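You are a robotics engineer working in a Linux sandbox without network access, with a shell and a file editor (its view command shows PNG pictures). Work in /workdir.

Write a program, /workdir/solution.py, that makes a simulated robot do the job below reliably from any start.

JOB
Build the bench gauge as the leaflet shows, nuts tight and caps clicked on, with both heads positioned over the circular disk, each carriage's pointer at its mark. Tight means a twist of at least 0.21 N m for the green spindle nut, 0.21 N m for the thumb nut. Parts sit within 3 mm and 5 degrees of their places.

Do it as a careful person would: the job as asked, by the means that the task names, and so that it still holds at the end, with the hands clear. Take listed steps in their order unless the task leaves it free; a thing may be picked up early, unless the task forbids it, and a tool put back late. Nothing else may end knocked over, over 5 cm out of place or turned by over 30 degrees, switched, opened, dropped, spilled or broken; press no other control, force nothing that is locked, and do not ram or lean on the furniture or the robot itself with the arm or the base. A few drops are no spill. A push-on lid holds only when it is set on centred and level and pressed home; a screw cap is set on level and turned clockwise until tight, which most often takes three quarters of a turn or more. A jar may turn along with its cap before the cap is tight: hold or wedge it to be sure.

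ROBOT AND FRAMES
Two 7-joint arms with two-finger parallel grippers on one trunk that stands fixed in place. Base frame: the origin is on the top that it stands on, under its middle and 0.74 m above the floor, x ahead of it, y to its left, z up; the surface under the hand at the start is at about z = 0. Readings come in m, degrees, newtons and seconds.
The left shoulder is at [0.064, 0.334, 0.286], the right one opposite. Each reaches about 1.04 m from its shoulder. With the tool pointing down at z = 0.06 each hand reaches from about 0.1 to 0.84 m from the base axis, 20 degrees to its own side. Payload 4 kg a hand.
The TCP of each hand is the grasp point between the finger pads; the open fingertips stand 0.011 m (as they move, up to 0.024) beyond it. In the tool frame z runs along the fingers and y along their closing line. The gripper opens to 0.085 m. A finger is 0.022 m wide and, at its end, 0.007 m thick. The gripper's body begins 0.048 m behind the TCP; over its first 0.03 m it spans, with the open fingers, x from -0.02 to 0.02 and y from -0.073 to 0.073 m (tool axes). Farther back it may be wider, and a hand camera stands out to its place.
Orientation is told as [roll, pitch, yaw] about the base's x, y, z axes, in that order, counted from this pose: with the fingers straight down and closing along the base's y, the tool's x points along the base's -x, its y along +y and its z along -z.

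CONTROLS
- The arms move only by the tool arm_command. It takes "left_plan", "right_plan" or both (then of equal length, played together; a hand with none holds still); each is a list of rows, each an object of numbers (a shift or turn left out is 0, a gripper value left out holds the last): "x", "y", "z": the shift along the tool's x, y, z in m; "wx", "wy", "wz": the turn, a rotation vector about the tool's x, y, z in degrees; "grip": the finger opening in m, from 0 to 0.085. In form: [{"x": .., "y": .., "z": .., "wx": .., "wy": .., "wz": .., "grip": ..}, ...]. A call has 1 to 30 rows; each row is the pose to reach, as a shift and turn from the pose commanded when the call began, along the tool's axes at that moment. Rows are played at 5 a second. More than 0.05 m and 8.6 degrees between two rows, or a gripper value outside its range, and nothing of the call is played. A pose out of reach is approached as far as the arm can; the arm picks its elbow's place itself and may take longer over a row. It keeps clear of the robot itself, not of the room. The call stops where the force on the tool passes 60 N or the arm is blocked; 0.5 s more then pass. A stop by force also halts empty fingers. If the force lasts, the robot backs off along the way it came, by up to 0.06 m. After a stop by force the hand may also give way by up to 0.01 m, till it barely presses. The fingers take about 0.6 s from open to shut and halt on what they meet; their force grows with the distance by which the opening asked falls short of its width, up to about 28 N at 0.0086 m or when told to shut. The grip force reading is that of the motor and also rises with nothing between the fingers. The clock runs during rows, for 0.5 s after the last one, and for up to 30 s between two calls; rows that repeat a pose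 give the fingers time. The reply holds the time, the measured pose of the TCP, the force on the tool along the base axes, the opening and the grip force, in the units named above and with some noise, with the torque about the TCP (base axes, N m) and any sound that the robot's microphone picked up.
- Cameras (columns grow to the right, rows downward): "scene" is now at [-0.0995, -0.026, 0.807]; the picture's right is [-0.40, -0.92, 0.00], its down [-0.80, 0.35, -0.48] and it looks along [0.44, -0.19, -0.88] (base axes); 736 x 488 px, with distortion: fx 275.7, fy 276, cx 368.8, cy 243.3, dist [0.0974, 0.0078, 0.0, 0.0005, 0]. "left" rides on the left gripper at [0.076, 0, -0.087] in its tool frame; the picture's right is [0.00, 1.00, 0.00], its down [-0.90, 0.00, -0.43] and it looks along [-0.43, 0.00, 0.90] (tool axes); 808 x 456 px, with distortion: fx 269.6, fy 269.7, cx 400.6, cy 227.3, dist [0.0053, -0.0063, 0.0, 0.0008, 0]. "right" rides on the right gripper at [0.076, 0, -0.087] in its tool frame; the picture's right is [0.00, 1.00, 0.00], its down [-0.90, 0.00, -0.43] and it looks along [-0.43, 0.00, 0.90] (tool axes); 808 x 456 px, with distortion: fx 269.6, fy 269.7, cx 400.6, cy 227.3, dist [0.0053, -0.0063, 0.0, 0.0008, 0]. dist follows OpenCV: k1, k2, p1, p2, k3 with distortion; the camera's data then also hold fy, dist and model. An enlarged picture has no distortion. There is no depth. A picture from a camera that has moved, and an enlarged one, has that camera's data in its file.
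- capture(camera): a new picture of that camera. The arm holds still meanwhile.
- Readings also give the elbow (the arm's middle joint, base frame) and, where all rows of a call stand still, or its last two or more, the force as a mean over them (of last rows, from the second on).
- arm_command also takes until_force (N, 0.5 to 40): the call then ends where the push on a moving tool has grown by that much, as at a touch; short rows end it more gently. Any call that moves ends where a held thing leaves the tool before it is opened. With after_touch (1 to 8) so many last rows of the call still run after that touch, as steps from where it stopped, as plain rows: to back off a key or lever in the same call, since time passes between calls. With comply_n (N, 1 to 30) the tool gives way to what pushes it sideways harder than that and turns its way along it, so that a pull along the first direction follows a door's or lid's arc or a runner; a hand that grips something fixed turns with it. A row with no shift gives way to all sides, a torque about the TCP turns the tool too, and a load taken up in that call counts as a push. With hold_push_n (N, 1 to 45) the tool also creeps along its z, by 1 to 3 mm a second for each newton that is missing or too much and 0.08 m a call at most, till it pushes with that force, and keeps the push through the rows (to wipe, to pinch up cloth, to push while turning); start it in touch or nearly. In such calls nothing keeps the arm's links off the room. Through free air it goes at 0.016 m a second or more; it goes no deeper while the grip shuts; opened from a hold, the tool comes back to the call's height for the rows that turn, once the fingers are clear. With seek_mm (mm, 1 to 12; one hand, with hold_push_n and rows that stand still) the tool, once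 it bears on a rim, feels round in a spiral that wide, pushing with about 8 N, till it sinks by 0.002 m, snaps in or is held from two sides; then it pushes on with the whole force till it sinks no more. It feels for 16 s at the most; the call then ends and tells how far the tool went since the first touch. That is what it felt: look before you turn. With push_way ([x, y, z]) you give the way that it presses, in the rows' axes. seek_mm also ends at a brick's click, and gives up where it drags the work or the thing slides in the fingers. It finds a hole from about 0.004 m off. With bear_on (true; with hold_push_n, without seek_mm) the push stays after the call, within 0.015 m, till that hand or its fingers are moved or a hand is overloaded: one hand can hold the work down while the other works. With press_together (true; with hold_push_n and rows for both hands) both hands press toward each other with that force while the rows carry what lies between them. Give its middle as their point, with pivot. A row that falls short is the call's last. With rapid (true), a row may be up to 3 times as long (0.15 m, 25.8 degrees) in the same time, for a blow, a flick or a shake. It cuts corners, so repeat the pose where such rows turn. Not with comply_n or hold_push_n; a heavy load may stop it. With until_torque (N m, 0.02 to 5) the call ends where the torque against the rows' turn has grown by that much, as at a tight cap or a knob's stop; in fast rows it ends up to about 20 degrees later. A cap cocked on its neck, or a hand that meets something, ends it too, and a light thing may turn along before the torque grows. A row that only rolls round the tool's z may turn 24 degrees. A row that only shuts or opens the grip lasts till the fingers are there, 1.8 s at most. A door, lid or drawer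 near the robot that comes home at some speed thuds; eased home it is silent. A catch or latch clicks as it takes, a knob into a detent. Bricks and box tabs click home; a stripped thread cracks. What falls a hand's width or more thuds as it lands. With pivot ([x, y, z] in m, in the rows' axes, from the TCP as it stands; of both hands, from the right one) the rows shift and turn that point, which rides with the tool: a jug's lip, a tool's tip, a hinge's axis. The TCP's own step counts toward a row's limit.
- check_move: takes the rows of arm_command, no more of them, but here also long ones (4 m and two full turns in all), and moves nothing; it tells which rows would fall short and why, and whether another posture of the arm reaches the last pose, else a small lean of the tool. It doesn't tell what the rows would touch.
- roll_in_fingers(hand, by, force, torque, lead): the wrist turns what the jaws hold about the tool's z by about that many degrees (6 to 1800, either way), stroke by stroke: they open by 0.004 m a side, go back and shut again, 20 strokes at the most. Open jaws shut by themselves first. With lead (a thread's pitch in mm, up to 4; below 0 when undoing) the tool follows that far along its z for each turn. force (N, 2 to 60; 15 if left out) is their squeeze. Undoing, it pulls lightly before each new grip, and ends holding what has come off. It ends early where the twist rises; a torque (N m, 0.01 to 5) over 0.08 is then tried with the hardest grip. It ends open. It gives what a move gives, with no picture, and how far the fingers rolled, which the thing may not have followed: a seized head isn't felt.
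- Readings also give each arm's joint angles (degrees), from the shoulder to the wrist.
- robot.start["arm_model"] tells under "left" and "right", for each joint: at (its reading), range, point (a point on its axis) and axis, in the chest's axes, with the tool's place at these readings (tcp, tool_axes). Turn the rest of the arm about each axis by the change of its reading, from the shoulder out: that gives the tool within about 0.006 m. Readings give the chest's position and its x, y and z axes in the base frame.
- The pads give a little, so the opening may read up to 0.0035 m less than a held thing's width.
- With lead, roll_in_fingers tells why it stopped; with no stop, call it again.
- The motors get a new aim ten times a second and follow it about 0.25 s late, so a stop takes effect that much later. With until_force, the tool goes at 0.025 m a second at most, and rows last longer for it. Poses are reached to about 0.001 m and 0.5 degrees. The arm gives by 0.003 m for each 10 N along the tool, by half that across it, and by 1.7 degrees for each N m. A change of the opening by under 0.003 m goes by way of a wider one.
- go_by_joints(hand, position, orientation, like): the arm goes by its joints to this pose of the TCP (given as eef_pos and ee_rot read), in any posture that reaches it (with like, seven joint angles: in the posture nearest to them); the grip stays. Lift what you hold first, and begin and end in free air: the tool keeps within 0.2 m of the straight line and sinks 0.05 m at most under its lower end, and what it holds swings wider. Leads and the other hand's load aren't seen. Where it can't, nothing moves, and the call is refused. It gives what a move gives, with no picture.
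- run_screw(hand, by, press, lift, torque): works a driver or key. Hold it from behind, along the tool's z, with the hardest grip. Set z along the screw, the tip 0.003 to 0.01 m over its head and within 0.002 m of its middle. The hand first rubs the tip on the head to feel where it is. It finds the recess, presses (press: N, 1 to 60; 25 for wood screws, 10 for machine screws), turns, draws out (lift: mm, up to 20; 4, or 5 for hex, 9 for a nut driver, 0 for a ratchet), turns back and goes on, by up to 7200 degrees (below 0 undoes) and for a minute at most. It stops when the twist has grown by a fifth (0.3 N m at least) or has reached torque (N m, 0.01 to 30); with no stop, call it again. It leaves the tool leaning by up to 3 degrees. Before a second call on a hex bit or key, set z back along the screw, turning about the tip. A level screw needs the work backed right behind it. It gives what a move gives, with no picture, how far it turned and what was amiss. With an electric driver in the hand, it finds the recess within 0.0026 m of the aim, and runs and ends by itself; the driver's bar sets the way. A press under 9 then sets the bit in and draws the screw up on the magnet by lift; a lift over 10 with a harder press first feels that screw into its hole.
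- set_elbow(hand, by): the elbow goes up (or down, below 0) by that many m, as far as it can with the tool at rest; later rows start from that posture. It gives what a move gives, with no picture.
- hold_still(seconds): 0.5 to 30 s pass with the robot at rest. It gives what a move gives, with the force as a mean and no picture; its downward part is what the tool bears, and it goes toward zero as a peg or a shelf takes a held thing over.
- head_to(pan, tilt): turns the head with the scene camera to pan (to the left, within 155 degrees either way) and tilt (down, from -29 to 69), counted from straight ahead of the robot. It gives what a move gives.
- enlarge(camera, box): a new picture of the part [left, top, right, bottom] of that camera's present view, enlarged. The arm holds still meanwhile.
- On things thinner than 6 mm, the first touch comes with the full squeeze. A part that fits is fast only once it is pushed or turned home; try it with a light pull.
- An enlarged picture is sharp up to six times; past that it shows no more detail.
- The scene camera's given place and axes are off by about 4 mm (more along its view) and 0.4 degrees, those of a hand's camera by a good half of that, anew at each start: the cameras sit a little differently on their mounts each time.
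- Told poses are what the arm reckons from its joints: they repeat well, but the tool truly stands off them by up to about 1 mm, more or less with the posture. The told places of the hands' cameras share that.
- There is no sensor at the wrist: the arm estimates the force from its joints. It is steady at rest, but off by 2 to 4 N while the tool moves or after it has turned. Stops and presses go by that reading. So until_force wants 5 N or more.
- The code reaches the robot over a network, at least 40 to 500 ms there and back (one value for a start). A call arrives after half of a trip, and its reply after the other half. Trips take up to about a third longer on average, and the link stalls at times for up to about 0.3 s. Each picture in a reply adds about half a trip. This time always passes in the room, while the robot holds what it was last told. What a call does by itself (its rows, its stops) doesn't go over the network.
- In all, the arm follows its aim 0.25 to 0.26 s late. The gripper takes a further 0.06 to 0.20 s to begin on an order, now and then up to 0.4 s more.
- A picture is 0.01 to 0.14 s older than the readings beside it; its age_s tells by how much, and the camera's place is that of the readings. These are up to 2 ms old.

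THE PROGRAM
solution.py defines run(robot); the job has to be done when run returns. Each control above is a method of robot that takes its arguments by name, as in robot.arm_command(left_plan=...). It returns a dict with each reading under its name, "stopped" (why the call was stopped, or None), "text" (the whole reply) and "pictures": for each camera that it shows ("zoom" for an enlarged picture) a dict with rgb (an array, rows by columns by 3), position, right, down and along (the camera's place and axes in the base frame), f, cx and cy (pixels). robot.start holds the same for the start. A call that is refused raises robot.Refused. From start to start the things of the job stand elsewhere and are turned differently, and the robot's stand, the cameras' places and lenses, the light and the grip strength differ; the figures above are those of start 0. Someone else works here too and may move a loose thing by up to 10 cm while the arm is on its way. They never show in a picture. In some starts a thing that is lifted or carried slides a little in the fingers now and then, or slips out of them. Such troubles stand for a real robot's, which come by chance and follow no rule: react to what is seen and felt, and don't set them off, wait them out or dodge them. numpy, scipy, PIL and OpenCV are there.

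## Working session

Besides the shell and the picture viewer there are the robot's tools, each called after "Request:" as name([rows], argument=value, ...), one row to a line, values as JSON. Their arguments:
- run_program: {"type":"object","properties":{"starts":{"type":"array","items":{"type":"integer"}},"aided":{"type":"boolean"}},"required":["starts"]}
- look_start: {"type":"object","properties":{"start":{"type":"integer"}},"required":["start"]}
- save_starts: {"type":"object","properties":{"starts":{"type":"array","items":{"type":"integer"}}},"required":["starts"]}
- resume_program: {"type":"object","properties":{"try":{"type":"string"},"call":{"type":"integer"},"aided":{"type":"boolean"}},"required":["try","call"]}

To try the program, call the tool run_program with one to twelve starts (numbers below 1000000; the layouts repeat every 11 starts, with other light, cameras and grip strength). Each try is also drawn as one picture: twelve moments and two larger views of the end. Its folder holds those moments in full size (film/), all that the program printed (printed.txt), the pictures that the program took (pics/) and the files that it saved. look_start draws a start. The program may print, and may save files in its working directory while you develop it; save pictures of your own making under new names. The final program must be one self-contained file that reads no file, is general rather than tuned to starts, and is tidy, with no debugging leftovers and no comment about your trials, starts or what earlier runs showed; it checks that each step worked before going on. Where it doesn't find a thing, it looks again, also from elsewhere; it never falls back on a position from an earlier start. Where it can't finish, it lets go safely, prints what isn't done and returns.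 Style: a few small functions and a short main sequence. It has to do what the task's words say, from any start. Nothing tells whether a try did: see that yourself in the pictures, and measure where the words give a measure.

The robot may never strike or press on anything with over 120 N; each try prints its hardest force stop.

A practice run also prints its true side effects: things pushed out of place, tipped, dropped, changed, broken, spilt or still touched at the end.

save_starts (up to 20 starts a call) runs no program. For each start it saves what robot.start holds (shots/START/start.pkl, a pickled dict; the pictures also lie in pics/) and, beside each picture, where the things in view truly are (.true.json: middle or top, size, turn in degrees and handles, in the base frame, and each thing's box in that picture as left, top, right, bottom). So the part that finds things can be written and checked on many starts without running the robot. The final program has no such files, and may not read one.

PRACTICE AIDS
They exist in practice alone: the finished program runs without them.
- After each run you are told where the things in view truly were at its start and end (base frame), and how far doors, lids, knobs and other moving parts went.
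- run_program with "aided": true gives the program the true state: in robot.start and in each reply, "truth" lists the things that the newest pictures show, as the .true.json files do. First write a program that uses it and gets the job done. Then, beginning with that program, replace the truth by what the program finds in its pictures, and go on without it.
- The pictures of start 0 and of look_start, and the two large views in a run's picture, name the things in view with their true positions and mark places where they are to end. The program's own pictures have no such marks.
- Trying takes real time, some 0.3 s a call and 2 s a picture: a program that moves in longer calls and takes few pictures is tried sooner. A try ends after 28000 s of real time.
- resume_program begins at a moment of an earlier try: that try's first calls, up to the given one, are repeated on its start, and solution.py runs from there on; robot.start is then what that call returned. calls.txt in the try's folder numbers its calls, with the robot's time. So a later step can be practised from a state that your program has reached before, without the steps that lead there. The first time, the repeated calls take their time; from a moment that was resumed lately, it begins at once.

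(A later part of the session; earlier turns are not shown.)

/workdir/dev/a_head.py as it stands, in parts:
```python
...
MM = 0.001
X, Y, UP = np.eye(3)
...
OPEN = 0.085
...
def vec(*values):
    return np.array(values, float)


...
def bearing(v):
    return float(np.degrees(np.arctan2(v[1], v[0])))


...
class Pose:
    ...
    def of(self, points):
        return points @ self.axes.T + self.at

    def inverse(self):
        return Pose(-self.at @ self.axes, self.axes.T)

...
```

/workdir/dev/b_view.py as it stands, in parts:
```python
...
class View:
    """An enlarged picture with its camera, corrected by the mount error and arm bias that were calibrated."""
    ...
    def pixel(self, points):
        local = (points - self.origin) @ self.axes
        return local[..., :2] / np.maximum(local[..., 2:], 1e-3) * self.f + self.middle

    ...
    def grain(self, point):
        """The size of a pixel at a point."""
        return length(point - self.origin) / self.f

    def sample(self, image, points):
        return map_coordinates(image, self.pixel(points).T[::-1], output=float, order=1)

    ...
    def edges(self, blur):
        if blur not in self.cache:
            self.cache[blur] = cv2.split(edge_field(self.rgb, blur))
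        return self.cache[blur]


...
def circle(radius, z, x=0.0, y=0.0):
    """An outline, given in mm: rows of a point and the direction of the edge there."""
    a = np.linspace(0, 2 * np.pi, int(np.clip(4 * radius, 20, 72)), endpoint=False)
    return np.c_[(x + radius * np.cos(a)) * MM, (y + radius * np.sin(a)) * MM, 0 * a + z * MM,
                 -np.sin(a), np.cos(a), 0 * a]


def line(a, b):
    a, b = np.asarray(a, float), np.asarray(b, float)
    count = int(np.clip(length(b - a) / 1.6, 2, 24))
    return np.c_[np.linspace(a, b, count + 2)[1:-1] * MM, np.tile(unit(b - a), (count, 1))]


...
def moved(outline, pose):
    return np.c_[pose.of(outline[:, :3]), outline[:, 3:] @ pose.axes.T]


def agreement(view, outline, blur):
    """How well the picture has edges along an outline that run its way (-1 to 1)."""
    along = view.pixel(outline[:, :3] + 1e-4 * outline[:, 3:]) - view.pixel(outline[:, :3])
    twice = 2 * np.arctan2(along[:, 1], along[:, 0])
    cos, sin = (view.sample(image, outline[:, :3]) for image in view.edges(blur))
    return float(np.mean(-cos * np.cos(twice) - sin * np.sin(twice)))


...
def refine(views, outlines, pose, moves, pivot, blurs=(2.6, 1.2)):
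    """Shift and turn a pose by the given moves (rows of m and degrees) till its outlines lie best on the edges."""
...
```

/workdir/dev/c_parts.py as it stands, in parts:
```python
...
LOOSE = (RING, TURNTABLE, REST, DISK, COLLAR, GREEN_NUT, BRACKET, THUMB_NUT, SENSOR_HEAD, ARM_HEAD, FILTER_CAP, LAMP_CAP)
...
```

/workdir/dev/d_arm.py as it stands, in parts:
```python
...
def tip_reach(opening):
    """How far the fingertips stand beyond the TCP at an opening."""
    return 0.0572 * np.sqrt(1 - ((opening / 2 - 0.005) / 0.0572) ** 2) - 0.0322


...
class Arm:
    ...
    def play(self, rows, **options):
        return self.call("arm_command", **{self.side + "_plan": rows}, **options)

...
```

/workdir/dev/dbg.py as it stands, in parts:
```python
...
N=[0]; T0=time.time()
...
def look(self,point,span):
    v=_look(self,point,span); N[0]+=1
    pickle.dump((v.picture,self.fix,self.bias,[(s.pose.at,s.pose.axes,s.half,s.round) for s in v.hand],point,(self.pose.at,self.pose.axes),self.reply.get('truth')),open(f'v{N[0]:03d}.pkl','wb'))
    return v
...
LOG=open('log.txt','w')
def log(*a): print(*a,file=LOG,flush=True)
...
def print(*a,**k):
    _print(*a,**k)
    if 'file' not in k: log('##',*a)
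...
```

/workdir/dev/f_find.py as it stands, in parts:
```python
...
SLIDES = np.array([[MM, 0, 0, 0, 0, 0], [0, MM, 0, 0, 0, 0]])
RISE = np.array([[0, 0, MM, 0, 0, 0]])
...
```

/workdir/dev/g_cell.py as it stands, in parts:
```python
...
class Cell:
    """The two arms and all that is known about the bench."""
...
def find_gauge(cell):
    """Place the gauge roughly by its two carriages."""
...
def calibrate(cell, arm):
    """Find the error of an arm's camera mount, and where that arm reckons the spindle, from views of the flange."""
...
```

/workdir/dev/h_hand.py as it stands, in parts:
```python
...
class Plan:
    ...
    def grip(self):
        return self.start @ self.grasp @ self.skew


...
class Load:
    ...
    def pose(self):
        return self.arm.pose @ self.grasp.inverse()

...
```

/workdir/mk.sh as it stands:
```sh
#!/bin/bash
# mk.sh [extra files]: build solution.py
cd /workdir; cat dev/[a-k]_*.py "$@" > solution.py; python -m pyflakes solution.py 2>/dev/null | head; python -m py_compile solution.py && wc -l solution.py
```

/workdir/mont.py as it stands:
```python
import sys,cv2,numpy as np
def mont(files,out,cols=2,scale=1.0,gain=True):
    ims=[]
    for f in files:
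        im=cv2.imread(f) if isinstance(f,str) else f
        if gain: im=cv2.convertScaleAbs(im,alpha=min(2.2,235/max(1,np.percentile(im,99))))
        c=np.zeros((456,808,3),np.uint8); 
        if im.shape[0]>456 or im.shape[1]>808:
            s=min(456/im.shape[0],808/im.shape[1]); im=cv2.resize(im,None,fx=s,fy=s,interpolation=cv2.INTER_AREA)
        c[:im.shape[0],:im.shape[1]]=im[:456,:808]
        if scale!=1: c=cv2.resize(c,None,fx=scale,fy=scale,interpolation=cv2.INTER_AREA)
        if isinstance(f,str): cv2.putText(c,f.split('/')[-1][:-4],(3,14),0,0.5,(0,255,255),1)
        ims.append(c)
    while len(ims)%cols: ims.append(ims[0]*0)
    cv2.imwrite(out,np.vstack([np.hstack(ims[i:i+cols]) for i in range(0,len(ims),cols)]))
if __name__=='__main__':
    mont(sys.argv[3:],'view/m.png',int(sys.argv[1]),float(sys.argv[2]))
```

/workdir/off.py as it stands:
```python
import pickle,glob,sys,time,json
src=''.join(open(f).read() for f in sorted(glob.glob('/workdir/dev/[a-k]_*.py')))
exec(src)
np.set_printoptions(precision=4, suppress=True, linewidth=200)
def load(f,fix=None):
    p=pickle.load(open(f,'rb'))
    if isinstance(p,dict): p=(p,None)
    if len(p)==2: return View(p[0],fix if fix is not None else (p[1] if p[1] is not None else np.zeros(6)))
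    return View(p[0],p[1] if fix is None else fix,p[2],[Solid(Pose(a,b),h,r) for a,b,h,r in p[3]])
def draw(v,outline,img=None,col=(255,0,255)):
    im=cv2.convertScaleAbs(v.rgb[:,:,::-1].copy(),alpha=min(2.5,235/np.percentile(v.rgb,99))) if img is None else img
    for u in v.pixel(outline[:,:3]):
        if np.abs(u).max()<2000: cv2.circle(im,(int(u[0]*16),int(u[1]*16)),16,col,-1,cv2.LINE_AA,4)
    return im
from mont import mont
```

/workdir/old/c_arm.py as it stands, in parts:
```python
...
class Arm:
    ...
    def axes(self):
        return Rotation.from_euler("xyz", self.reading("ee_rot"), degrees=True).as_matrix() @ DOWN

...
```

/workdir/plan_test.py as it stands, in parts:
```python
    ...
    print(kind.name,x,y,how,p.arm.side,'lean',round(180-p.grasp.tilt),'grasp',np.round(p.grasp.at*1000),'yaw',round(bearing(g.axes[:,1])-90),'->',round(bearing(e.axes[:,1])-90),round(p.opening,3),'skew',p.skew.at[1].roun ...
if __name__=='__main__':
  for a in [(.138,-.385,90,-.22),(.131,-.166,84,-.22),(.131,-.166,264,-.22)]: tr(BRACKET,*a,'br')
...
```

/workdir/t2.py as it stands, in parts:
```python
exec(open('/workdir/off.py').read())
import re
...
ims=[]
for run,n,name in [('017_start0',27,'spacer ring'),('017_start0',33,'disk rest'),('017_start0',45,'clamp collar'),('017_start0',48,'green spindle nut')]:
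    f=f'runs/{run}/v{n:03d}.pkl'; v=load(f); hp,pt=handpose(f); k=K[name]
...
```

View /workdir/view/m.png

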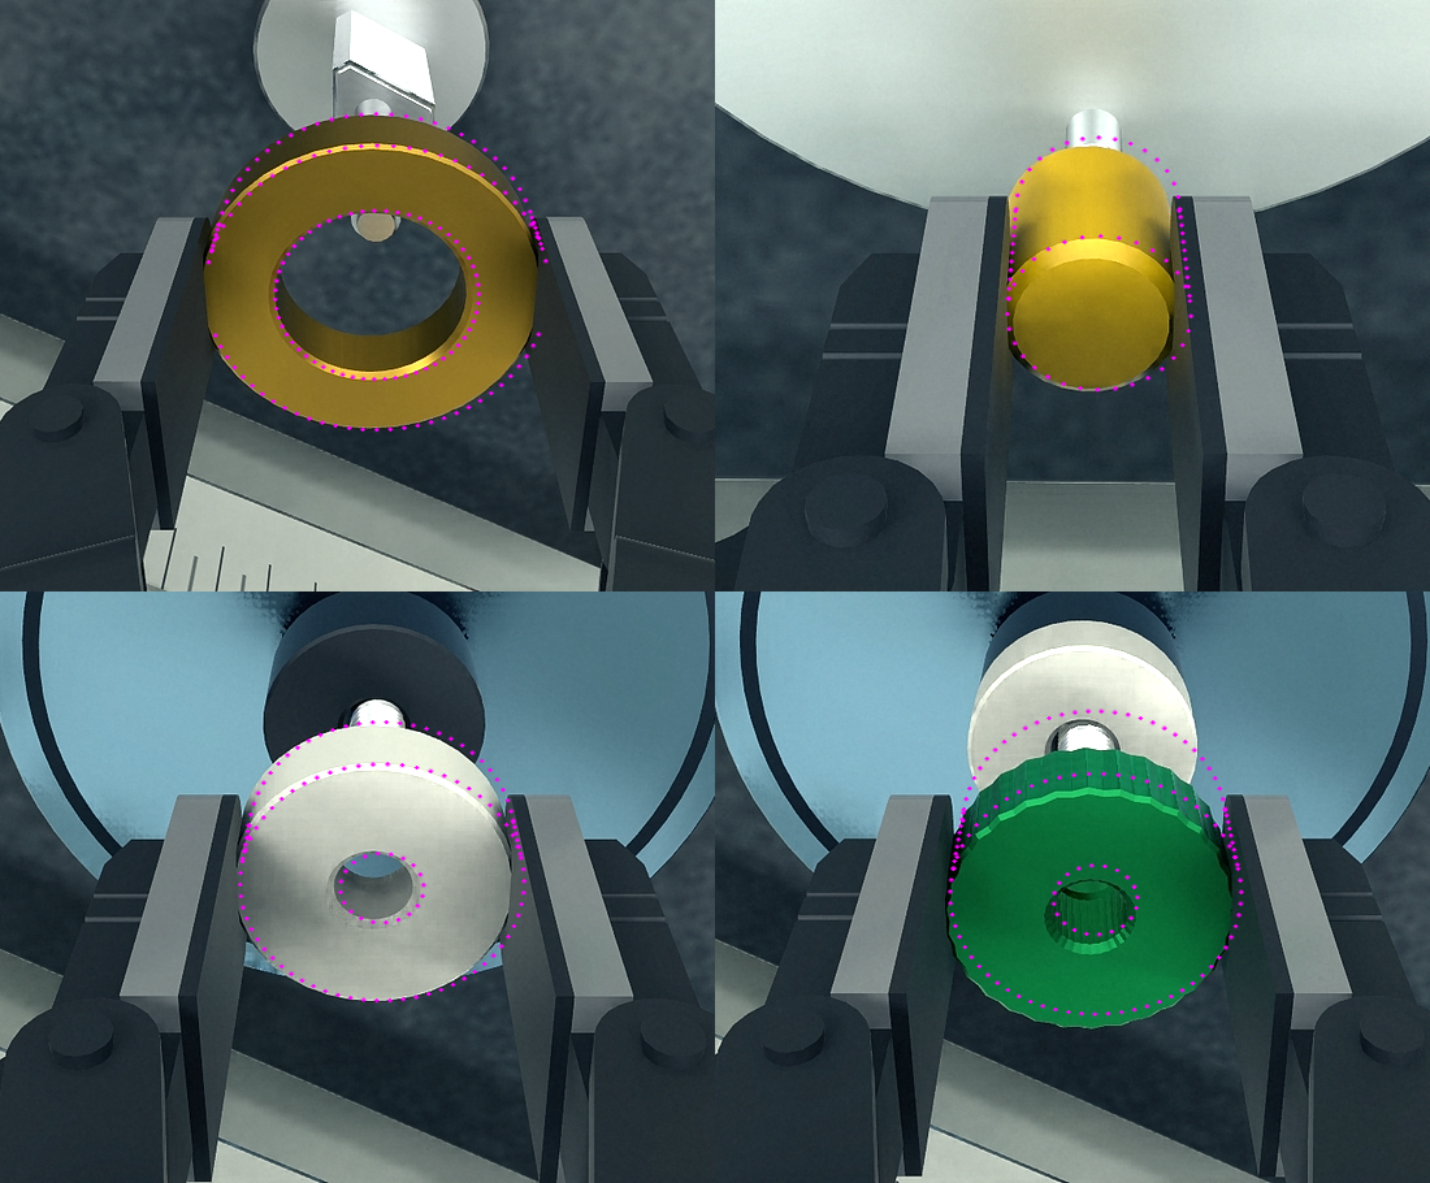

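```bash
cd /workdir && cat > prof.py <<'E'
exec(open('/workdir/off.py').read())
K={k.name:k for k in LOOSE}
def rz_image(v,pose,R,Z,step=0.05):
    "near-half and far-half agreement over (r,z)"
    e=pose.inverse().of(v.origin); b=np.radians(bearing(e))
    out=[]
    for mid in (b,b+np.pi):
        a=mid+np.linspace(-1.15,1.15,31)
        rs=np.arange(*R,step*2); zs=np.arange(*Z,step*2)
        rr,zz,aa=np.meshgrid(rs,zs,a)
        P=np.stack([rr*np.cos(aa),rr*np.sin(aa),zz],-1).reshape(-1,3)*MM
        D=np.stack([-np.sin(aa),np.cos(aa),0*aa],-1).reshape(-1,3)
        P=pose.of(P); D=D@pose.axes.T
        al=v.pixel(P+1e-4*D)-v.pixel(P); tw=2*np.arctan2(al[:,1],al[:,0])
        c,s=(v.sample(i,P) for i in v.edges(1.2))
        out.append((-c*np.cos(tw)-s*np.sin(tw)).reshape(rr.shape).mean(-1))
    return rs,zs,out
def peaks(v,pose,R,Z,n=6):
    rs,zs,hs=rz_image(v,pose,R,Z)
    from scipy.ndimage import maximum_filter
    for nm,h in zip(('near','far '),hs):
        m=(h==maximum_filter(h,7))&(h>0.4); idx=np.argwhere(m); idx=idx[np.argsort(-h[m])][:n]
        print('   ',nm,[(round(rs[j],1),round(zs[i],1),round(h[i,j],2)) for i,j in idx].__repr__().replace('np.float64',''))
def centre(v,pose,r,z):
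    o=circle(r,z); best=None
    for dx,dy in product(np.arange(-2.5,2.6,0.25),repeat=2):
        s=agreement(v,moved(o,pose+vec(dx,dy,0)*MM),2.0)
        if best is None or s>best[0]: best=(s,dx,dy)
    return refine([v],[o],pose+vec(best[1],best[2],0)*MM,SLIDES*0.1,pose.at,(1.2,))
def study(f,name,rtop,ztop=None,R=None,Z=None):
    v=load(f); pt=pickle.load(open(f,'rb'))[4]; k=K[name]; pose=Pose(pt-k.height/2*UP); ztop=ztop or k.height/MM
    (p,s),r=max(((centre(v,pose,r,ztop),r) for r in rtop),key=lambda a:a[0][1])
    print(name,f[-14:],'r',round(r,2),'score',round(s,2),(p.at-pose.at)/MM,'grain',round(v.grain(p.at)/MM,3))
    peaks(v,p,R or (2,k.radius/MM+1.5),Z or (-1,k.height/MM+1))
if __name__=='__main__':
  for run,ns in (('017_start0',(27,33,45,48)),('017_start1',(34,44,55,58))):
    for n,name,r in zip(ns,('spacer ring','disk rest','clamp collar','green spindle nut'),(23.2,6.8,15.2,15.2)):
        for m in (n,n-1): study(f'runs/{run}/v{m:03d}.pkl',name,r+np.arange(-.6,.7,.2))
E
python prof.py
```

```text
spacer ring tart0/v027.pkl r 23.6 score 0.76 [-0.554   0.7319  0.    ] grain 0.197
    near [((13.5), (9.0), (0.86)), ((24.1), (9.4), (0.83)), ((24.0), (0.1), (0.82)), ((23.6), (10.0), (0.8)), ((14.5), (10.9), (0.63)), ((23.2), (7.4), (0.6))]
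    far  [((13.5), (0.7), (0.91)), ((13.5), (9.1), (0.89)), ((23.9), (9.7), (0.85)), ((14.5), (9.7), (0.75)), ((15.8), (6.2), (0.53)), ((7.7), (8.4), (0.53))]
spacer ring tart0/v026.pkl r 23.8 score 0.8 [ 0.3575 -0.9709  0.    ] grain 0.203
    near [((24.0), (10.6), (0.92)), ((23.9), (10.2), (0.91)), ((13.5), (10.0), (0.89)), ((13.6), (10.4), (0.89)), ((14.2), (10.4), (0.85)), ((23.9), (1.0), (0.79))]
    far  [((13.4), (1.6), (0.93)), ((24.1), (9.6), (0.92)), ((13.7), (9.2), (0.88)), ((14.3), (10.6), (0.78)), ((8.3), (9.9), (0.65)), ((8.0), (10.6), (0.65))]
disk rest tart0/v033.pkl r 6.8 score 0.76 [-1.0477  0.6581  0.    ] grain 0.128
    near [((8.0), (16.7), (0.79)), ((7.8), (-0.5), (0.73)), ((6.8), (18.0), (0.69)), ((5.5), (15.8), (0.42))]
    far  [((6.9), (17.8), (0.8)), ((8.0), (16.9), (0.68)), ((8.6), (15.5), (0.54))]
disk rest tart0/v032.pkl r 6.8 score 0.76 [ 0.407  -0.0656  0.    ] grain 0.136
    near [((8.0), (-0.0), (0.93)), ((8.0), (16.7), (0.9)), ((9.3), (4.2), (0.6)), ((9.4), (1.8), (0.55)), ((6.8), (17.9), (0.55)), ((6.7), (17.5), (0.54))]
    far  [((8.0), (16.6), (0.94)), ((6.8), (17.9), (0.87)), ((8.7), (13.4), (0.6))]
clamp collar tart0/v045.pkl r 15.6 score 0.65 [-0.813   0.6669  0.    ] grain 0.158
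    near [((16.1), (0.3), (0.76)), ((16.1), (9.3), (0.75)), ((4.3), (8.4), (0.75)), ((5.4), (10.1), (0.74)), ((15.5), (9.7), (0.67)), ((3.2), (6.6), (0.6))]
    far  [((4.5), (9.1), (0.85)), ((15.3), (10.5), (0.72)), ((16.7), (8.7), (0.69)), ((3.5), (2.3), (0.59)), ((3.8), (1.8), (0.59)), ((4.0), (4.6), (0.48))]
clamp collar tart0/v044.pkl r 15.8 score 0.7 [-0.1786 -0.6081  0.    ] grain 0.167
    near [((4.3), (9.4), (0.76)), ((15.9), (10.0), (0.74)), ((15.7), (9.2), (0.73)), ((17.0), (2.5), (0.66)), ((15.9), (1.2), (0.57)), ((16.3), (-0.1), (0.55))]
    far  [((16.0), (9.8), (0.86)), ((4.4), (10.0), (0.75)), ((4.4), (4.5), (0.67)), ((4.6), (4.0), (0.67)), ((5.2), (10.8), (0.66)), ((4.1), (6.3), (0.64))]
green spindle nut tart0/v048.pkl r 15.8 score 0.49 [-2.1833 -0.6163  0.    ] grain 0.164
    near [((5.0), (14.7), (0.64)), ((16.4), (5.5), (0.61)), ((15.9), (15.1), (0.56)), ((16.3), (14.4), (0.47)), ((17.0), (15.7), (0.46)), ((15.2), (3.1), (0.44))]
    far  [((15.4), (15.9), (0.64)), ((16.2), (14.8), (0.62)), ((16.7), (14.0), (0.59)), ((3.8), (15.1), (0.54)), ((17.7), (12.8), (0.5)), ((5.3), (15.0), (0.5))]
green spindle nut tart0/v047.pkl r 15.8 score 0.43 [ 0.2748 -1.5848  0.    ] grain 0.17
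    near [((5.0), (14.0), (0.79)), ((5.2), (14.6), (0.79)), ((16.4), (13.8), (0.71)), ((16.5), (14.2), (0.71)), ((3.5), (10.1), (0.7)), ((4.3), (12.1), (0.68))]
    far  [((16.5), (13.7), (0.71)), ((4.4), (13.4), (0.7)), ((4.1), (4.1), (0.6)), ((4.1), (6.0), (0.57)), ((3.8), (1.7), (0.55)), ((3.4), (2.7), (0.54))]
spacer ring tart1/v034.pkl r 23.8 score 0.49 [-0.9355 -1.4891  0.    ] grain 0.195
    near [((13.8), (9.5), (0.85)), ((24.4), (0.4), (0.83)), ((24.7), (10.2), (0.82)), ((24.0), (10.4), (0.8)), ((23.6), (7.8), (0.59)), ((11.2), (4.6), (0.48))]
    far  [((13.7), (1.1), (0.87)), ((25.0), (9.3), (0.84)), ((24.6), (9.8), (0.83)), ((13.6), (9.7), (0.75)), ((14.5), (10.5), (0.7)), ((16.4), (6.3), (0.5))]
spacer ring tart1/v033.pkl r 23.8 score 0.57 [-0.6294  0.9129  0.    ] grain 0.2
    near [((14.0), (8.9), (0.76)), ((13.9), (8.5), (0.75)), ((14.3), (10.9), (0.75)), ((13.0), (7.5), (0.71)), ((12.8), (6.6), (0.7)), ((23.7), (7.5), (0.69))]
    far  [((12.7), (2.9), (0.74)), ((23.5), (10.9), (0.73)), ((14.3), (-0.6), (0.68)), ((25.2), (7.7), (0.68)), ((14.9), (6.7), (0.67)), ((13.1), (10.3), (0.64))]
disk rest tart1/v044.pkl r 6.8 score 0.74 [ 0.1558 -0.3649  0.    ] grain 0.126
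    near [((8.0), (-0.1), (0.91)), ((8.0), (16.7), (0.73)), ((6.9), (18.1), (0.7))]
    far  [((8.2), (16.2), (0.79)), ((6.8), (18.0), (0.74))]
disk rest tart1/v043.pkl r 7.4 score 0.55 [-0.9213  1.2454  0.    ] grain 0.135
    near [((9.1), (2.4), (0.63)), ((8.9), (1.7), (0.63)), ((8.9), (18.9), (0.6)), ((7.2), (14.3), (0.6)), ((6.3), (11.6), (0.51)), ((7.7), (-1.0), (0.51))]
    far  [((7.2), (18.3), (0.75)), ((9.0), (14.7), (0.56)), ((9.4), (12.4), (0.46))]
clamp collar tart1/v055.pkl r 15.8 score 0.54 [-1.1382 -1.6123  0.    ] grain 0.157
    near [((16.4), (9.4), (0.79)), ((16.5), (0.2), (0.7)), ((4.4), (8.4), (0.66)), ((5.5), (10.1), (0.65)), ((15.9), (10.0), (0.6)), ((3.2), (6.5), (0.55))]
    far  [((16.4), (9.5), (0.76)), ((4.6), (9.0), (0.72)), ((3.8), (1.7), (0.63)), ((4.3), (4.8), (0.42))]
clamp collar tart1/v054.pkl r 15.8 score 0.66 [-0.5779 -0.4186  0.    ] grain 0.165
    near [((4.4), (8.6), (0.92)), ((4.6), (9.2), (0.91)), ((16.3), (9.2), (0.87)), ((5.4), (9.8), (0.66)), ((15.7), (9.7), (0.64)), ((15.8), (10.1), (0.64))]
    far  [((4.6), (8.6), (0.91)), ((16.3), (8.7), (0.88)), ((16.1), (9.2), (0.88)), ((5.5), (9.3), (0.69)), ((4.4), (0.9), (0.66)), ((3.7), (5.5), (0.57))]
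green spindle nut tart1/v058.pkl r 15.8 score 0.36 [-1.6262 -2.2927  0.    ] grain 0.161
    near [((16.0), (2.8), (0.44)), ((17.4), (15.5), (0.43)), ((3.9), (12.3), (0.41))]
    far  [((16.3), (14.4), (0.56)), ((15.6), (15.3), (0.56)), ((17.4), (13.1), (0.53)), ((17.6), (12.7), (0.53)), ((2.3), (7.6), (0.46)), ((2.9), (15.3), (0.41))]
green spindle nut tart1/v057.pkl r 15.8 score 0.31 [-1.4651 -0.2393  0.    ] grain 0.169
    near [((17.2), (4.3), (0.58)), ((17.2), (2.2), (0.56)), ((16.9), (1.3), (0.55)), ((3.6), (11.4), (0.54)), ((16.5), (2.0), (0.54)), ((16.3), (1.2), (0.54))]
    far  [((2.4), (8.7), (0.49)), ((2.6), (8.2), (0.48)), ((2.9), (7.3), (0.46)), ((3.4), (15.9), (0.45)), ((2.1), (15.5), (0.45)), ((15.6), (15.9), (0.43))]
```

```bash
cd /workdir && cat > t3.py <<'E'
exec(open('/workdir/off.py').read())
def fing(w,pad=1.6,th=7,L=37.5):
    g,t=w/2/MM,tip_reach(w)/MM
    rows=[]
    for s in (-1,1):
        rows+=[line((11,s*(g+k),t-L),(11,s*(g+k),t)) for k in (0,pad,th)]
        rows+=[line((11,s*g,z),(11,s*(g+th),z)) for z in (t,t-L)]
        rows+=[line((11,s*g,z),(-11,s*g,z)) for z in (t,t-L)]+[line((-11,s*g,t-L),(-11,s*g,t))]
    return np.vstack(rows)
if __name__=='__main__':
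  ims=[]
  for run,n in [('017_start0',50),('017_start0',27),('017_start0',33),('017_start1',60)]:
    f=f'runs/{run}/v{n:03d}.pkl'; v=load(f); p=pickle.load(open(f,'rb')); hp=Pose(*p[5])
    w=2*(abs((p[3][0][0]-hp.at)@hp.axes[:,1])-0.0035); print(w)
    im=cv2.convertScaleAbs(v.rgb[:,:,::-1].copy(),alpha=2.5)
    im=draw(v,moved(fing(w),hp),im); ims.append(im)
  mont(ims,'view/m.png',2,1.0,gain=False)
E
python t3.py
```

```text
0.08499999999999998
0.04630000000000002
0.01610000000000001
0.08499999999999999
```

View /workdir/view/m.png

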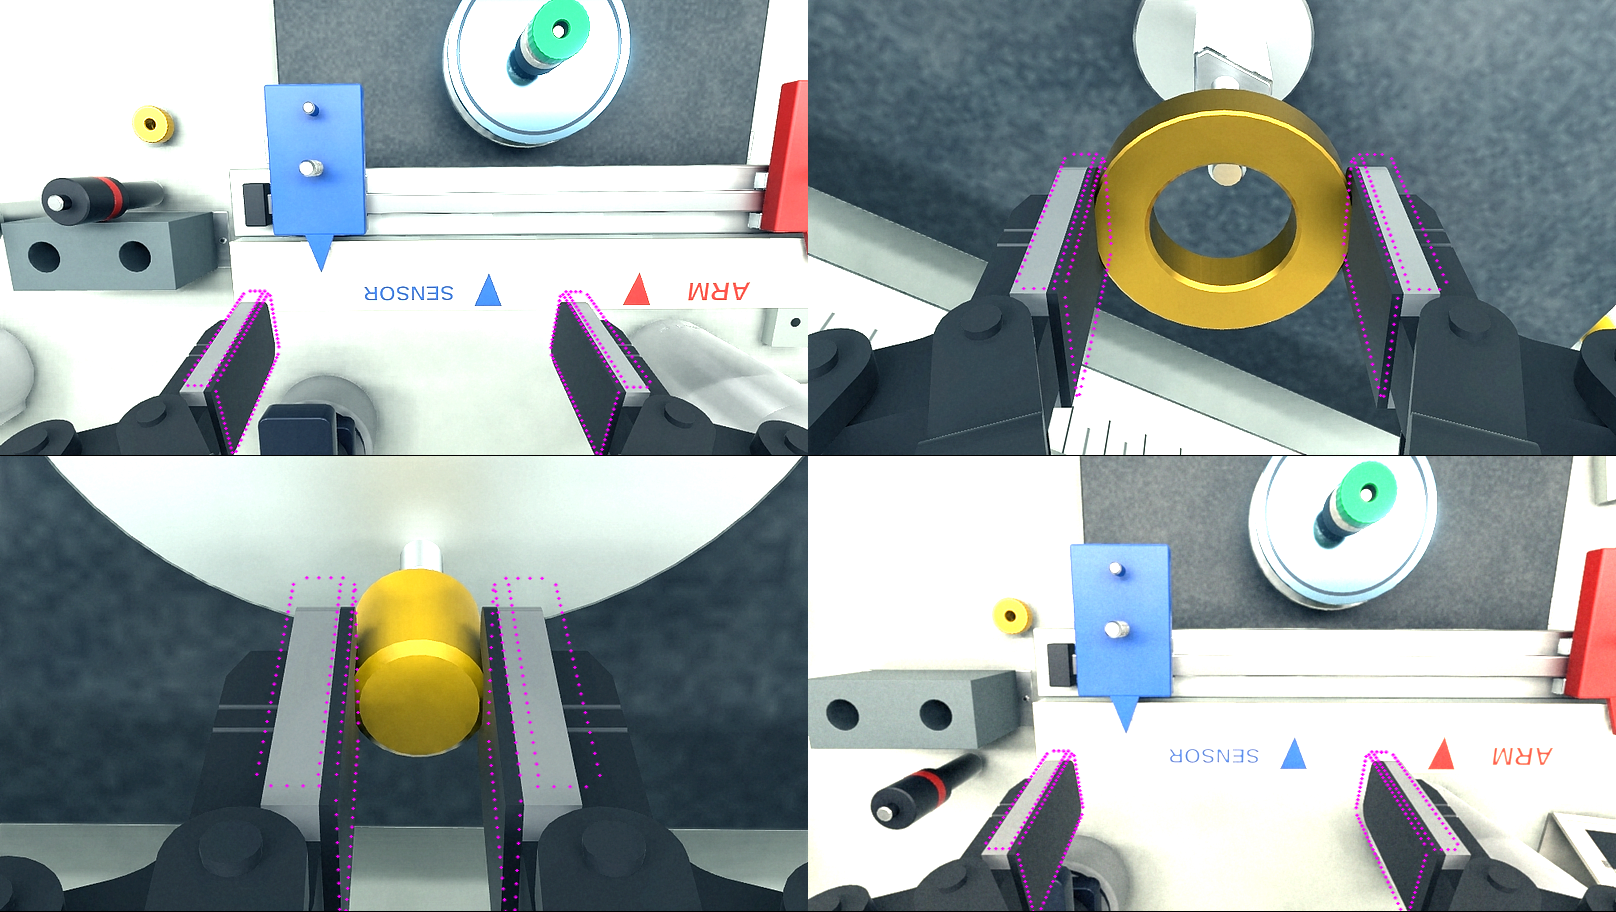

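```bash
cd /workdir && cat > dev/t_cal.py <<'E'


def run(robot):
    cell=Cell(robot)
    try:
        find_gauge(cell)
        for arm in cell.arms.values():
            for w in (0.085,0.05,0.02):
                arm.grip(w); arm.play([{}]*2)
                arm.look(arm.pose.of(vec(0,0,tip_reach(w)-0.02)),0.085 if w>0.06 else 0.06); log('FING',arm.side,N[0],arm.width)
            arm.grip(OPEN)
            n=N[0]
            calibrate(cell,arm); log('CAL',arm.side,n+1,N[0])
            arm.look(arm.pose.of(vec(0,0,-0.008)),0.085); log('FING',arm.side,N[0],arm.width)
    except Exception: traceback.print_exc(file=LOG); print('EXC')
E
./mk.sh dev/dbg.py dev/t_cal.py
```

```text
1615 solution.py
```

Request:
run_program(starts=[0,1,2,3])

```text
start 0: the program ran to its end; ended at 94 s after 74 calls; force stops 0; side effects: none; picture: runs/018_start0/film.png
truly, at the start (base frame, m): brass spacer ring middle [0.482, -0.213, 0.005], turned 149.0 degrees; small turntable middle [0.433, -0.516, 0.014], turned -126.0 degrees; disk rest middle [0.25, -0.442, 0.009], turned 99.0 degrees; disk rest middle [0.502, -0.308, 0.009], turned -5.0 degrees; disk rest middle [0.276, -0.391, 0.009], turned 25.0 degrees; small circular disk middle [0.389, 0.133, 0.01], turned 87.0 degrees; clamp collar middle [0.482, -0.028, 0.005], turned -81.0 degrees; small arm head middle [0.228, 0.144, 0.055], turned -18.0 degrees; head bracket middle [0.253, -0.649, 0.006], turned 51.0 degrees; small sensor head middle [0.212, 0.248, 0.049], turned 138.0 degrees; green spindle nut middle [0.463, -0.134, 0.008], turned -65.0 degrees; thumb nut middle [0.286, 0.134, 0.008], turned 56.0 degrees; lamp cap middle [0.454, -0.286, 0.011], turned -76.0 degrees; thumb nut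 middle [0.453, 0.233, 0.008], turned -12.0 degrees; filter cap middle [0.446, -0.082, 0.011], turned -32.0 degrees; red carriage middle [0.248, -0.305, 0.148], slid to 0.0 (shut 0.0, open 0.105)
truly, at the end (base frame, m): brass spacer ring middle [0.482, -0.213, 0.005], turned 149.0 degrees; small turntable middle [0.433, -0.516, 0.014], turned -126.0 degrees; disk rest middle [0.25, -0.442, 0.009], turned 99.0 degrees; disk rest middle [0.502, -0.308, 0.009], turned -5.0 degrees; disk rest middle [0.276, -0.391, 0.009], turned 25.0 degrees; small circular disk middle [0.389, 0.133, 0.01], turned 87.0 degrees; clamp collar middle [0.482, -0.028, 0.005], turned -81.0 degrees; head bracket middle [0.14, -0.439, 0.006], turned 89.0 degrees; small arm head middle [0.228, 0.144, 0.055], turned -18.0 degrees; head bracket middle [0.253, -0.649, 0.006], turned 51.0 degrees; small sensor head middle [0.212, 0.248, 0.049], turned 138.0 degrees; green spindle nut middle [0.463, -0.134, 0.008], turned -65.0 degrees; thumb nut middle [0.286, 0.134, 0.008], turned 56.0 degrees; lamp cap middle [0.454, -0.286, 0.011], turned -76.0 degrees; thumb nut middle [0.453, 0.233, 0.008], turned -12.0 degrees; filter cap middle [0.446, -0.082, 0.011], turned -32.0 degrees
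truly, parts that move: red carriage slides from 0 (shut) to 105 (open) mm: 0 at the start, 0 to 0 on the way, 0 at the end; blue carriage slides from 0 (shut) to 105 (open) mm: 0 at the start, 0 to 0 on the way, 0 at the end

start 1: the program ran to its end; ended at 103 s after 75 calls; force stops 0; side effects: none; picture: runs/018_start1/film.png
truly, at the start (base frame, m): brass spacer ring middle [0.252, -0.538, 0.005], turned 79.0 degrees; small turntable middle [0.367, -0.652, 0.014], turned -7.0 degrees; disk rest middle [0.33, -0.547, 0.009], turned 55.0 degrees; disk rest middle [0.441, -0.52, 0.009], turned 148.0 degrees; disk rest middle [0.202, -0.684, 0.009], turned -38.0 degrees; small circular disk middle [0.389, 0.11, 0.01], turned 23.0 degrees; clamp collar middle [0.307, -0.459, 0.005], turned 112.0 degrees; head bracket middle [0.416, -0.462, 0.006], turned -78.0 degrees; small arm head middle [0.124, 0.09, 0.055], turned -159.0 degrees; small sensor head middle [0.247, 0.256, 0.019], turned 54.0 degrees; green spindle nut middle [0.461, -0.192, 0.008], turned -40.0 degrees; thumb nut middle [0.258, 0.039, 0.008], turned 44.0 degrees; lamp cap middle [0.472, -0.388, 0.011], turned -108.0 degrees; thumb nut middle [0.327, 0.239, 0.008], turned 67.0 degrees; filter cap middle [0.483, -0.074, 0.011], turned -83.0 degrees; blue carriage middle [0.248, -0.085, 0.148], slid to 0.0 (shut 0.0, open 0.105)
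truly, at the end (base frame, m): brass spacer ring middle [0.252, -0.538, 0.005], turned 79.0 degrees; small turntable middle [0.367, -0.652, 0.014], turned -7.0 degrees; disk rest middle [0.33, -0.547, 0.009], turned 55.0 degrees; disk rest middle [0.441, -0.52, 0.009], turned 148.0 degrees; disk rest middle [0.202, -0.684, 0.009], turned -38.0 degrees; small circular disk middle [0.389, 0.11, 0.01], turned 23.0 degrees; clamp collar middle [0.307, -0.459, 0.005], turned 112.0 degrees; head bracket middle [0.416, -0.462, 0.006], turned -78.0 degrees; small arm head middle [0.124, 0.09, 0.055], turned -159.0 degrees; head bracket middle [0.171, -0.531, 0.006], turned 1.0 degrees; small sensor head middle [0.247, 0.256, 0.019], turned 54.0 degrees; green spindle nut middle [0.461, -0.192, 0.008], turned -40.0 degrees; thumb nut middle [0.258, 0.039, 0.008], turned 44.0 degrees; lamp cap middle [0.472, -0.388, 0.011], turned -108.0 degrees; thumb nut middle [0.327, 0.239, 0.008], turned 67.0 degrees; filter cap middle [0.483, -0.074, 0.011], turned -83.0 degrees
truly, parts that move: blue carriage slides from 0 (shut) to 105 (open) mm: 0 at the start, 0 to 0 on the way, 0 at the end; red carriage slides from 0 (shut) to 105 (open) mm: 0 at the start, 0 to 0 on the way, 0 at the end

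start 2: the program ran to its end; ended at 105 s after 70 calls; force stops 0; side effects: none; picture: runs/018_start2/film.png
truly, at the start (base frame, m): brass spacer ring middle [0.486, -0.348, 0.005], turned 130.0 degrees; small turntable middle [0.41, -0.57, 0.014], turned 90.0 degrees; disk rest middle [0.31, -0.532, 0.009], turned 146.0 degrees; disk rest middle [0.152, -0.256, 0.009], turned 136.0 degrees; small circular disk middle [0.405, 0.017, 0.01], turned 67.0 degrees; clamp collar middle [0.46, -0.256, 0.005], turned -114.0 degrees; head bracket middle [0.118, -0.606, 0.006], turned 20.0 degrees; small arm head middle [0.103, 0.069, 0.055], turned 170.0 degrees; head bracket middle [0.352, -0.753, 0.006], turned -9.0 degrees; small sensor head middle [0.175, 0.169, 0.049], turned -20.0 degrees; green spindle nut middle [0.483, -0.189, 0.008], turned 63.0 degrees; thumb nut middle [0.281, 0.001, 0.008], turned 14.0 degrees; lamp cap middle [0.461, -0.428, 0.011], turned 62.0 degrees; thumb nut middle [0.371, 0.143, 0.008], turned -101.0 degrees; filter cap middle [0.417, -0.179, 0.011], turned -95.0 degrees; red carriage middle [0.248, -0.405, 0.148], slid to 0.0 (shut 0.0, open 0.105)
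truly, at the end (base frame, m): brass spacer ring middle [0.486, -0.348, 0.005], turned 130.0 degrees; small turntable middle [0.41, -0.57, 0.014], turned 90.0 degrees; disk rest middle [0.084, -0.404, 0.009], turned 171.0 degrees; disk rest middle [0.31, -0.532, 0.009], turned 146.0 degrees; disk rest middle [0.152, -0.256, 0.009], turned 136.0 degrees; small circular disk middle [0.405, 0.017, 0.01], turned 67.0 degrees; clamp collar middle [0.46, -0.256, 0.005], turned -114.0 degrees; head bracket middle [0.118, -0.606, 0.006], turned 20.0 degrees; small arm head middle [0.103, 0.069, 0.055], turned 170.0 degrees; head bracket middle [0.352, -0.753, 0.006], turned -9.0 degrees; small sensor head middle [0.175, 0.169, 0.049], turned -20.0 degrees; green spindle nut middle [0.483, -0.189, 0.008], turned 63.0 degrees; thumb nut middle [0.281, 0.001, 0.008], turned 14.0 degrees; lamp cap middle [0.461, -0.428, 0.011], turned 62.0 degrees; thumb nut middle [0.371, 0.143, 0.008], turned -101.0 degrees; filter cap middle [0.417, -0.179, 0.011], turned -95.0 degrees
truly, parts that move: red carriage slides from 0 (shut) to 105 (open) mm: 0 at the start, 0 to 0 on the way, 0 at the end; blue carriage slides from 0 (shut) to 105 (open) mm: 0 at the start, 0 to 0 on the way, 0 at the end

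start 3: the program ran to its end; ended at 104 s after 75 calls; force stops 0; side effects: none; picture: runs/018_start3/film.png
truly, at the start (base frame, m): brass spacer ring middle [0.43, -0.449, 0.005], turned 11.0 degrees; small turntable middle [0.332, -0.614, 0.014], turned 13.0 degrees; disk rest middle [0.161, -0.638, 0.009], turned 100.0 degrees; disk rest middle [0.174, -0.68, 0.009], turned -133.0 degrees; disk rest middle [0.46, -0.156, 0.009], turned 162.0 degrees; small circular disk middle [0.431, 0.069, 0.01], turned -174.0 degrees; clamp collar middle [0.442, -0.536, 0.005], turned 69.0 degrees; head bracket middle [0.138, -0.385, 0.006], turned -180.0 degrees; small arm head middle [0.204, -0.003, 0.055], turned 152.0 degrees; head bracket middle [0.191, -0.533, 0.006], turned -17.0 degrees; small sensor head middle [0.146, 0.121, 0.06], turned 139.0 degrees; green spindle nut middle [0.495, -0.23, 0.008], turned -10.0 degrees; thumb nut middle [0.271, 0.087, 0.008], turned -129.0 degrees; lamp cap middle [0.463, -0.357, 0.011], turned 161.0 degrees; thumb nut middle [0.296, 0.23, 0.008], turned -141.0 degrees; filter cap middle [0.479, -0.057, 0.011], turned -169.0 degrees
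truly, at the end (base frame, m): brass spacer ring middle [0.43, -0.449, 0.005], turned 11.0 degrees; small turntable middle [0.332, -0.614, 0.014], turned 13.0 degrees; disk rest middle [0.161, -0.638, 0.009], turned 100.0 degrees; disk rest middle [0.174, -0.68, 0.009], turned -133.0 degrees; disk rest middle [0.46, -0.156, 0.009], turned 162.0 degrees; small circular disk middle [0.431, 0.069, 0.01], turned -174.0 degrees; clamp collar middle [0.442, -0.536, 0.005], turned 69.0 degrees; head bracket middle [0.138, -0.385, 0.006], turned -180.0 degrees; small arm head middle [0.204, -0.003, 0.055], turned 152.0 degrees; head bracket middle [0.191, -0.533, 0.006], turned -17.0 degrees; small sensor head middle [0.146, 0.121, 0.06], turned 139.0 degrees; green spindle nut middle [0.495, -0.23, 0.008], turned -10.0 degrees; thumb nut middle [0.271, 0.087, 0.008], turned -129.0 degrees; lamp cap middle [0.463, -0.357, 0.011], turned 161.0 degrees; thumb nut middle [0.296, 0.23, 0.008], turned -141.0 degrees; filter cap middle [0.479, -0.057, 0.011], turned -169.0 degrees
```

```bash
cd /workdir && for s in 0 1 2 3; do grep -E '^(FING|CAL|calib|##)' runs/018_start$s/log.txt | cut -c1-220; echo; done; python - <<'E'
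exec(open('/workdir/off.py').read())
ims=[cv2.convertScaleAbs(load(f'runs/018_start0/v{n:03d}.pkl').rgb[:,:,::-1].copy(),alpha=2) for n in (2,3,4,12)]
mont(ims,'view/m.png',2,0.9,gain=False)
E
```

```text
FING right 3 0.0852
FING right 4 0.0499
FING right 5 0.0199
calib [  -1.4309    2.3307   -4.9158    1.9365   -2.281    -3.7822  323.8966 -169.6106   39.6888] [-0.31  0.06 -0.02  0.01  0.66  0.38  0.01 -0.01  0.05 -0.04  0.06 -0.04 -0.19 -0.16]
CAL right 6 12
FING right 13 0.0852
FING left 14 0.0852
FING left 15 0.0504
FING left 16 0.0204
calib [   1.1427    1.0096   -1.985     3.7228    1.0121    2.3267  324.8349 -170.1941   39.6423] [ 0.29  0.02  0.01 -0.68 -0.12  0.25 -0.11 -0.08 -0.09 -0.07  0.06  0.09  0.08  0.07]
CAL left 17 23
FING left 24 0.0852

FING right 3 0.0851
FING right 4 0.05
FING right 5 0.0199
calib [  -2.8858    2.0078   -2.1976    1.6015    5.8292   -2.6023  326.6968 -220.8233   39.667 ] [ 0.04 -0.39 -0.03  0.11  0.07  0.11 -0.09  0.02 -0.06 -0.06  0.45  0.56 -0.11 -0.34]
CAL right 6 12
FING right 13 0.0851
FING left 14 0.0851
FING left 15 0.0503
FING left 16 0.0203
calib [   1.024     0.792    -2.2901    2.2776    1.4267    5.4024  325.2565 -220.0075   39.4341] [ 0.16  0.09  0.04 -0.41 -0.05  0.26 -0.1  -0.17 -0.07 -0.1   0.08  0.11 -0.01  0.06]
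CAL left 17 23
FING left 24 0.0851

FING right 2 0.0852
FING right 3 0.0501
FING right 4 0.02
calib [   1.8718    0.8723    0.6192    4.9122   -0.9974   -3.8825  326.209  -269.3693   40.1014] [ 0.18 -0.09 -0.06  0.03  0.15 -0.12 -0.11  0.07 -0.17  0.02  0.08 -0.05 -0.02  0.15]
CAL right 5 11
FING right 12 0.0852
FING left 13 0.0852
FING left 14 0.0504
FING left 15 0.0204
calib [   0.7676    0.575     3.3107    4.2096   -0.6439   -2.9222  324.945  -269.2765   38.6925] [ 0.2   0.07  0.06 -0.48 -0.03  0.17 -0.1  -0.09 -0.24 -0.22  0.1   0.1  -0.01  0.13]
CAL left 16 22
FING left 23 0.0852

FING right 3 0.0851
FING right 4 0.0502
FING right 5 0.0201
calib [   0.8995    0.9798    0.1912    6.7407   -0.8952   -8.3768  324.2265 -220.035    40.0922] [ 0.07 -0.06 -0.08 -0.23  0.05  0.1  -0.13  0.11 -0.17  0.02  0.29 -0.12  0.04  0.11]
CAL right 6 12
FING right 13 0.0851
FING left 14 0.0851
FING left 15 0.0505
FING left 16 0.0205
calib [   3.7345    0.556     1.2941   -0.5759   -2.247    -0.6111  324.8108 -220.1231   38.8804] [ 0.12  0.28  0.1  -0.48  0.02  0.2  -0.1  -0.29 -0.14 -0.31  0.08  0.2  -0.07  0.06]
CAL left 17 23
FING left 24 0.0851
```

View /workdir/view/m.png

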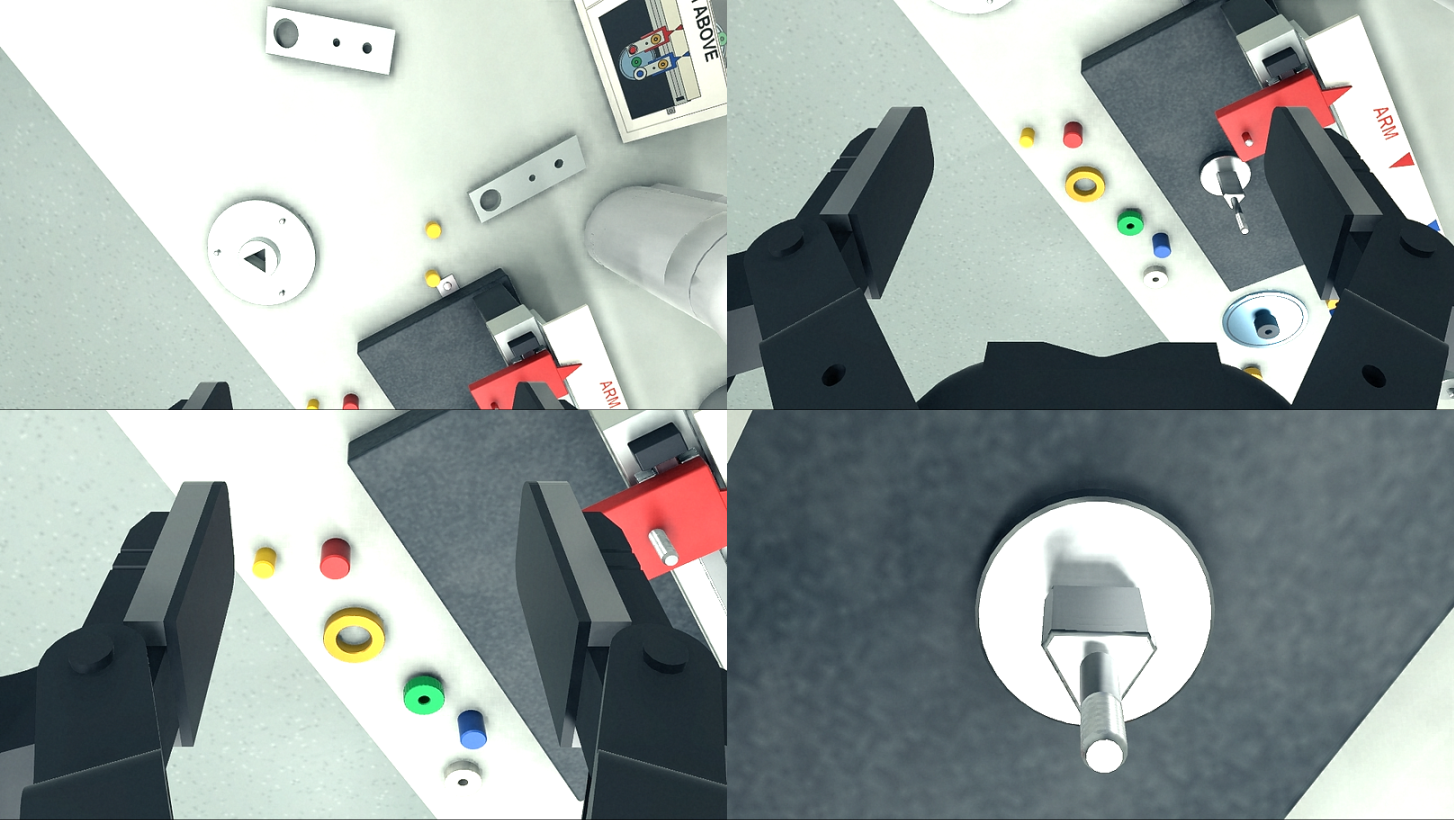

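```bash
cd /workdir && cat > t4.py <<'E'
exec(open('/workdir/off.py').read())
import re
def fing(w,xf=11,pad=1.7,th=7,L=37.5,dg=0,dz=0,parts=False):
    g,t=w/2/MM+dg,tip_reach(w)/MM+dz
    rows=[]
    for s in (-1,1):
        rows.append([line((xf,s*(g+k),t-L),(xf,s*(g+k),t-6)) for k in (0,pad,th)]+
          [line((xf,s*(g+pad),t-L),(xf,s*(g+th),t-L)), line((xf,s*g,t-L),(-xf,s*g,t-L)), line((-xf,s*g,t-L),(-xf,s*g,t-6))])
    return [np.vstack([a,b]) for a,b in zip(*rows)] if parts else np.vstack(rows[0]+rows[1])
cams=[]
for s in range(4):
    txt=open(f'runs/018_start{s}/log.txt').read()
    cal=re.findall(r'calib \[([^\]]*)\]',txt)
    for side,c in zip(('right','left'),cal):
        x=np.array(c.split(),float)/1000
        vs=[]
        for n,w in re.findall(rf'FING {side} (\d+) (\S+)',txt):
            p=pickle.load(open(f'runs/018_start{s}/v{int(n):03d}.pkl','rb')); vs.append((p[0],Pose(*p[5]),min(float(w),0.085)))
        a,b=re.findall(rf'CAL {side} (\d+) (\d+)',txt)[0]
        cams.append((s,side,x,vs,[pickle.load(open(f'runs/018_start{s}/v{n:03d}.pkl','rb'))[0] for n in range(int(a),int(b)+1)]))
if __name__=='__main__':
  ims=[]
  for ci,k in ((0,0),(0,1),(0,2),(3,1)):
    s,side,x,vs,_=cams[ci]; pic,hp,w=vs[k]
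    v=View(pic,x[:6]); o=fing(w)
    best=max((agreement(v,moved(o,hp@Pose(vec(a,b,c)*MM)),2.5),a,b,c) for a in np.arange(-4,4,.5) for b in np.arange(-2,2,.5) for c in np.arange(-5,5,1.))
    p,sc=refine([v],[o],hp@Pose(vec(*best[1:])*MM),np.vstack([SLIDES,RISE])*0.15,hp.at)
    print(s,side,w,best,hp.inverse().of(p.at)/MM,sc,[round(agreement(v,moved(q,p),1.2),2) for q in fing(w,parts=True)])
    ims.append(draw(v,moved(o,p),cv2.convertScaleAbs(v.rgb[:,:,::-1].copy(),alpha=3.5)))
  mont(ims,'view/m.png',2,1,gain=False)
E
python t4.py
```

```text
0 right 0.085 (0.602575246005204, np.float64(-0.5), np.float64(1.0), np.float64(-1.0)) [-0.6079  1.0869 -1.1886] 0.5997979311228664 [0.31, 0.91, 0.41, 0.62, 0.7, 0.7]
0 right 0.0499 (0.693995749968321, np.float64(-0.5), np.float64(1.0), np.float64(-2.0)) [-0.2876  1.0719 -1.8738] 0.6071531946530769 [0.82, 0.78, -0.01, 0.77, 0.75, 0.71]
0 right 0.0199 (0.692387307157391, np.float64(-0.5), np.float64(1.0), np.float64(-2.0)) [ 0.1454  1.034  -2.6875] 0.5825654896888467 [0.83, 0.76, -0.02, 0.68, 0.68, 0.67]
1 left 0.0503 (0.6656489437762378, np.float64(-1.0), np.float64(0.0), np.float64(1.0)) [-0.5935  0.1713  0.5931] 0.6407354461925759 [0.8, 0.76, 0.04, 0.77, 0.84, 0.8]
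```

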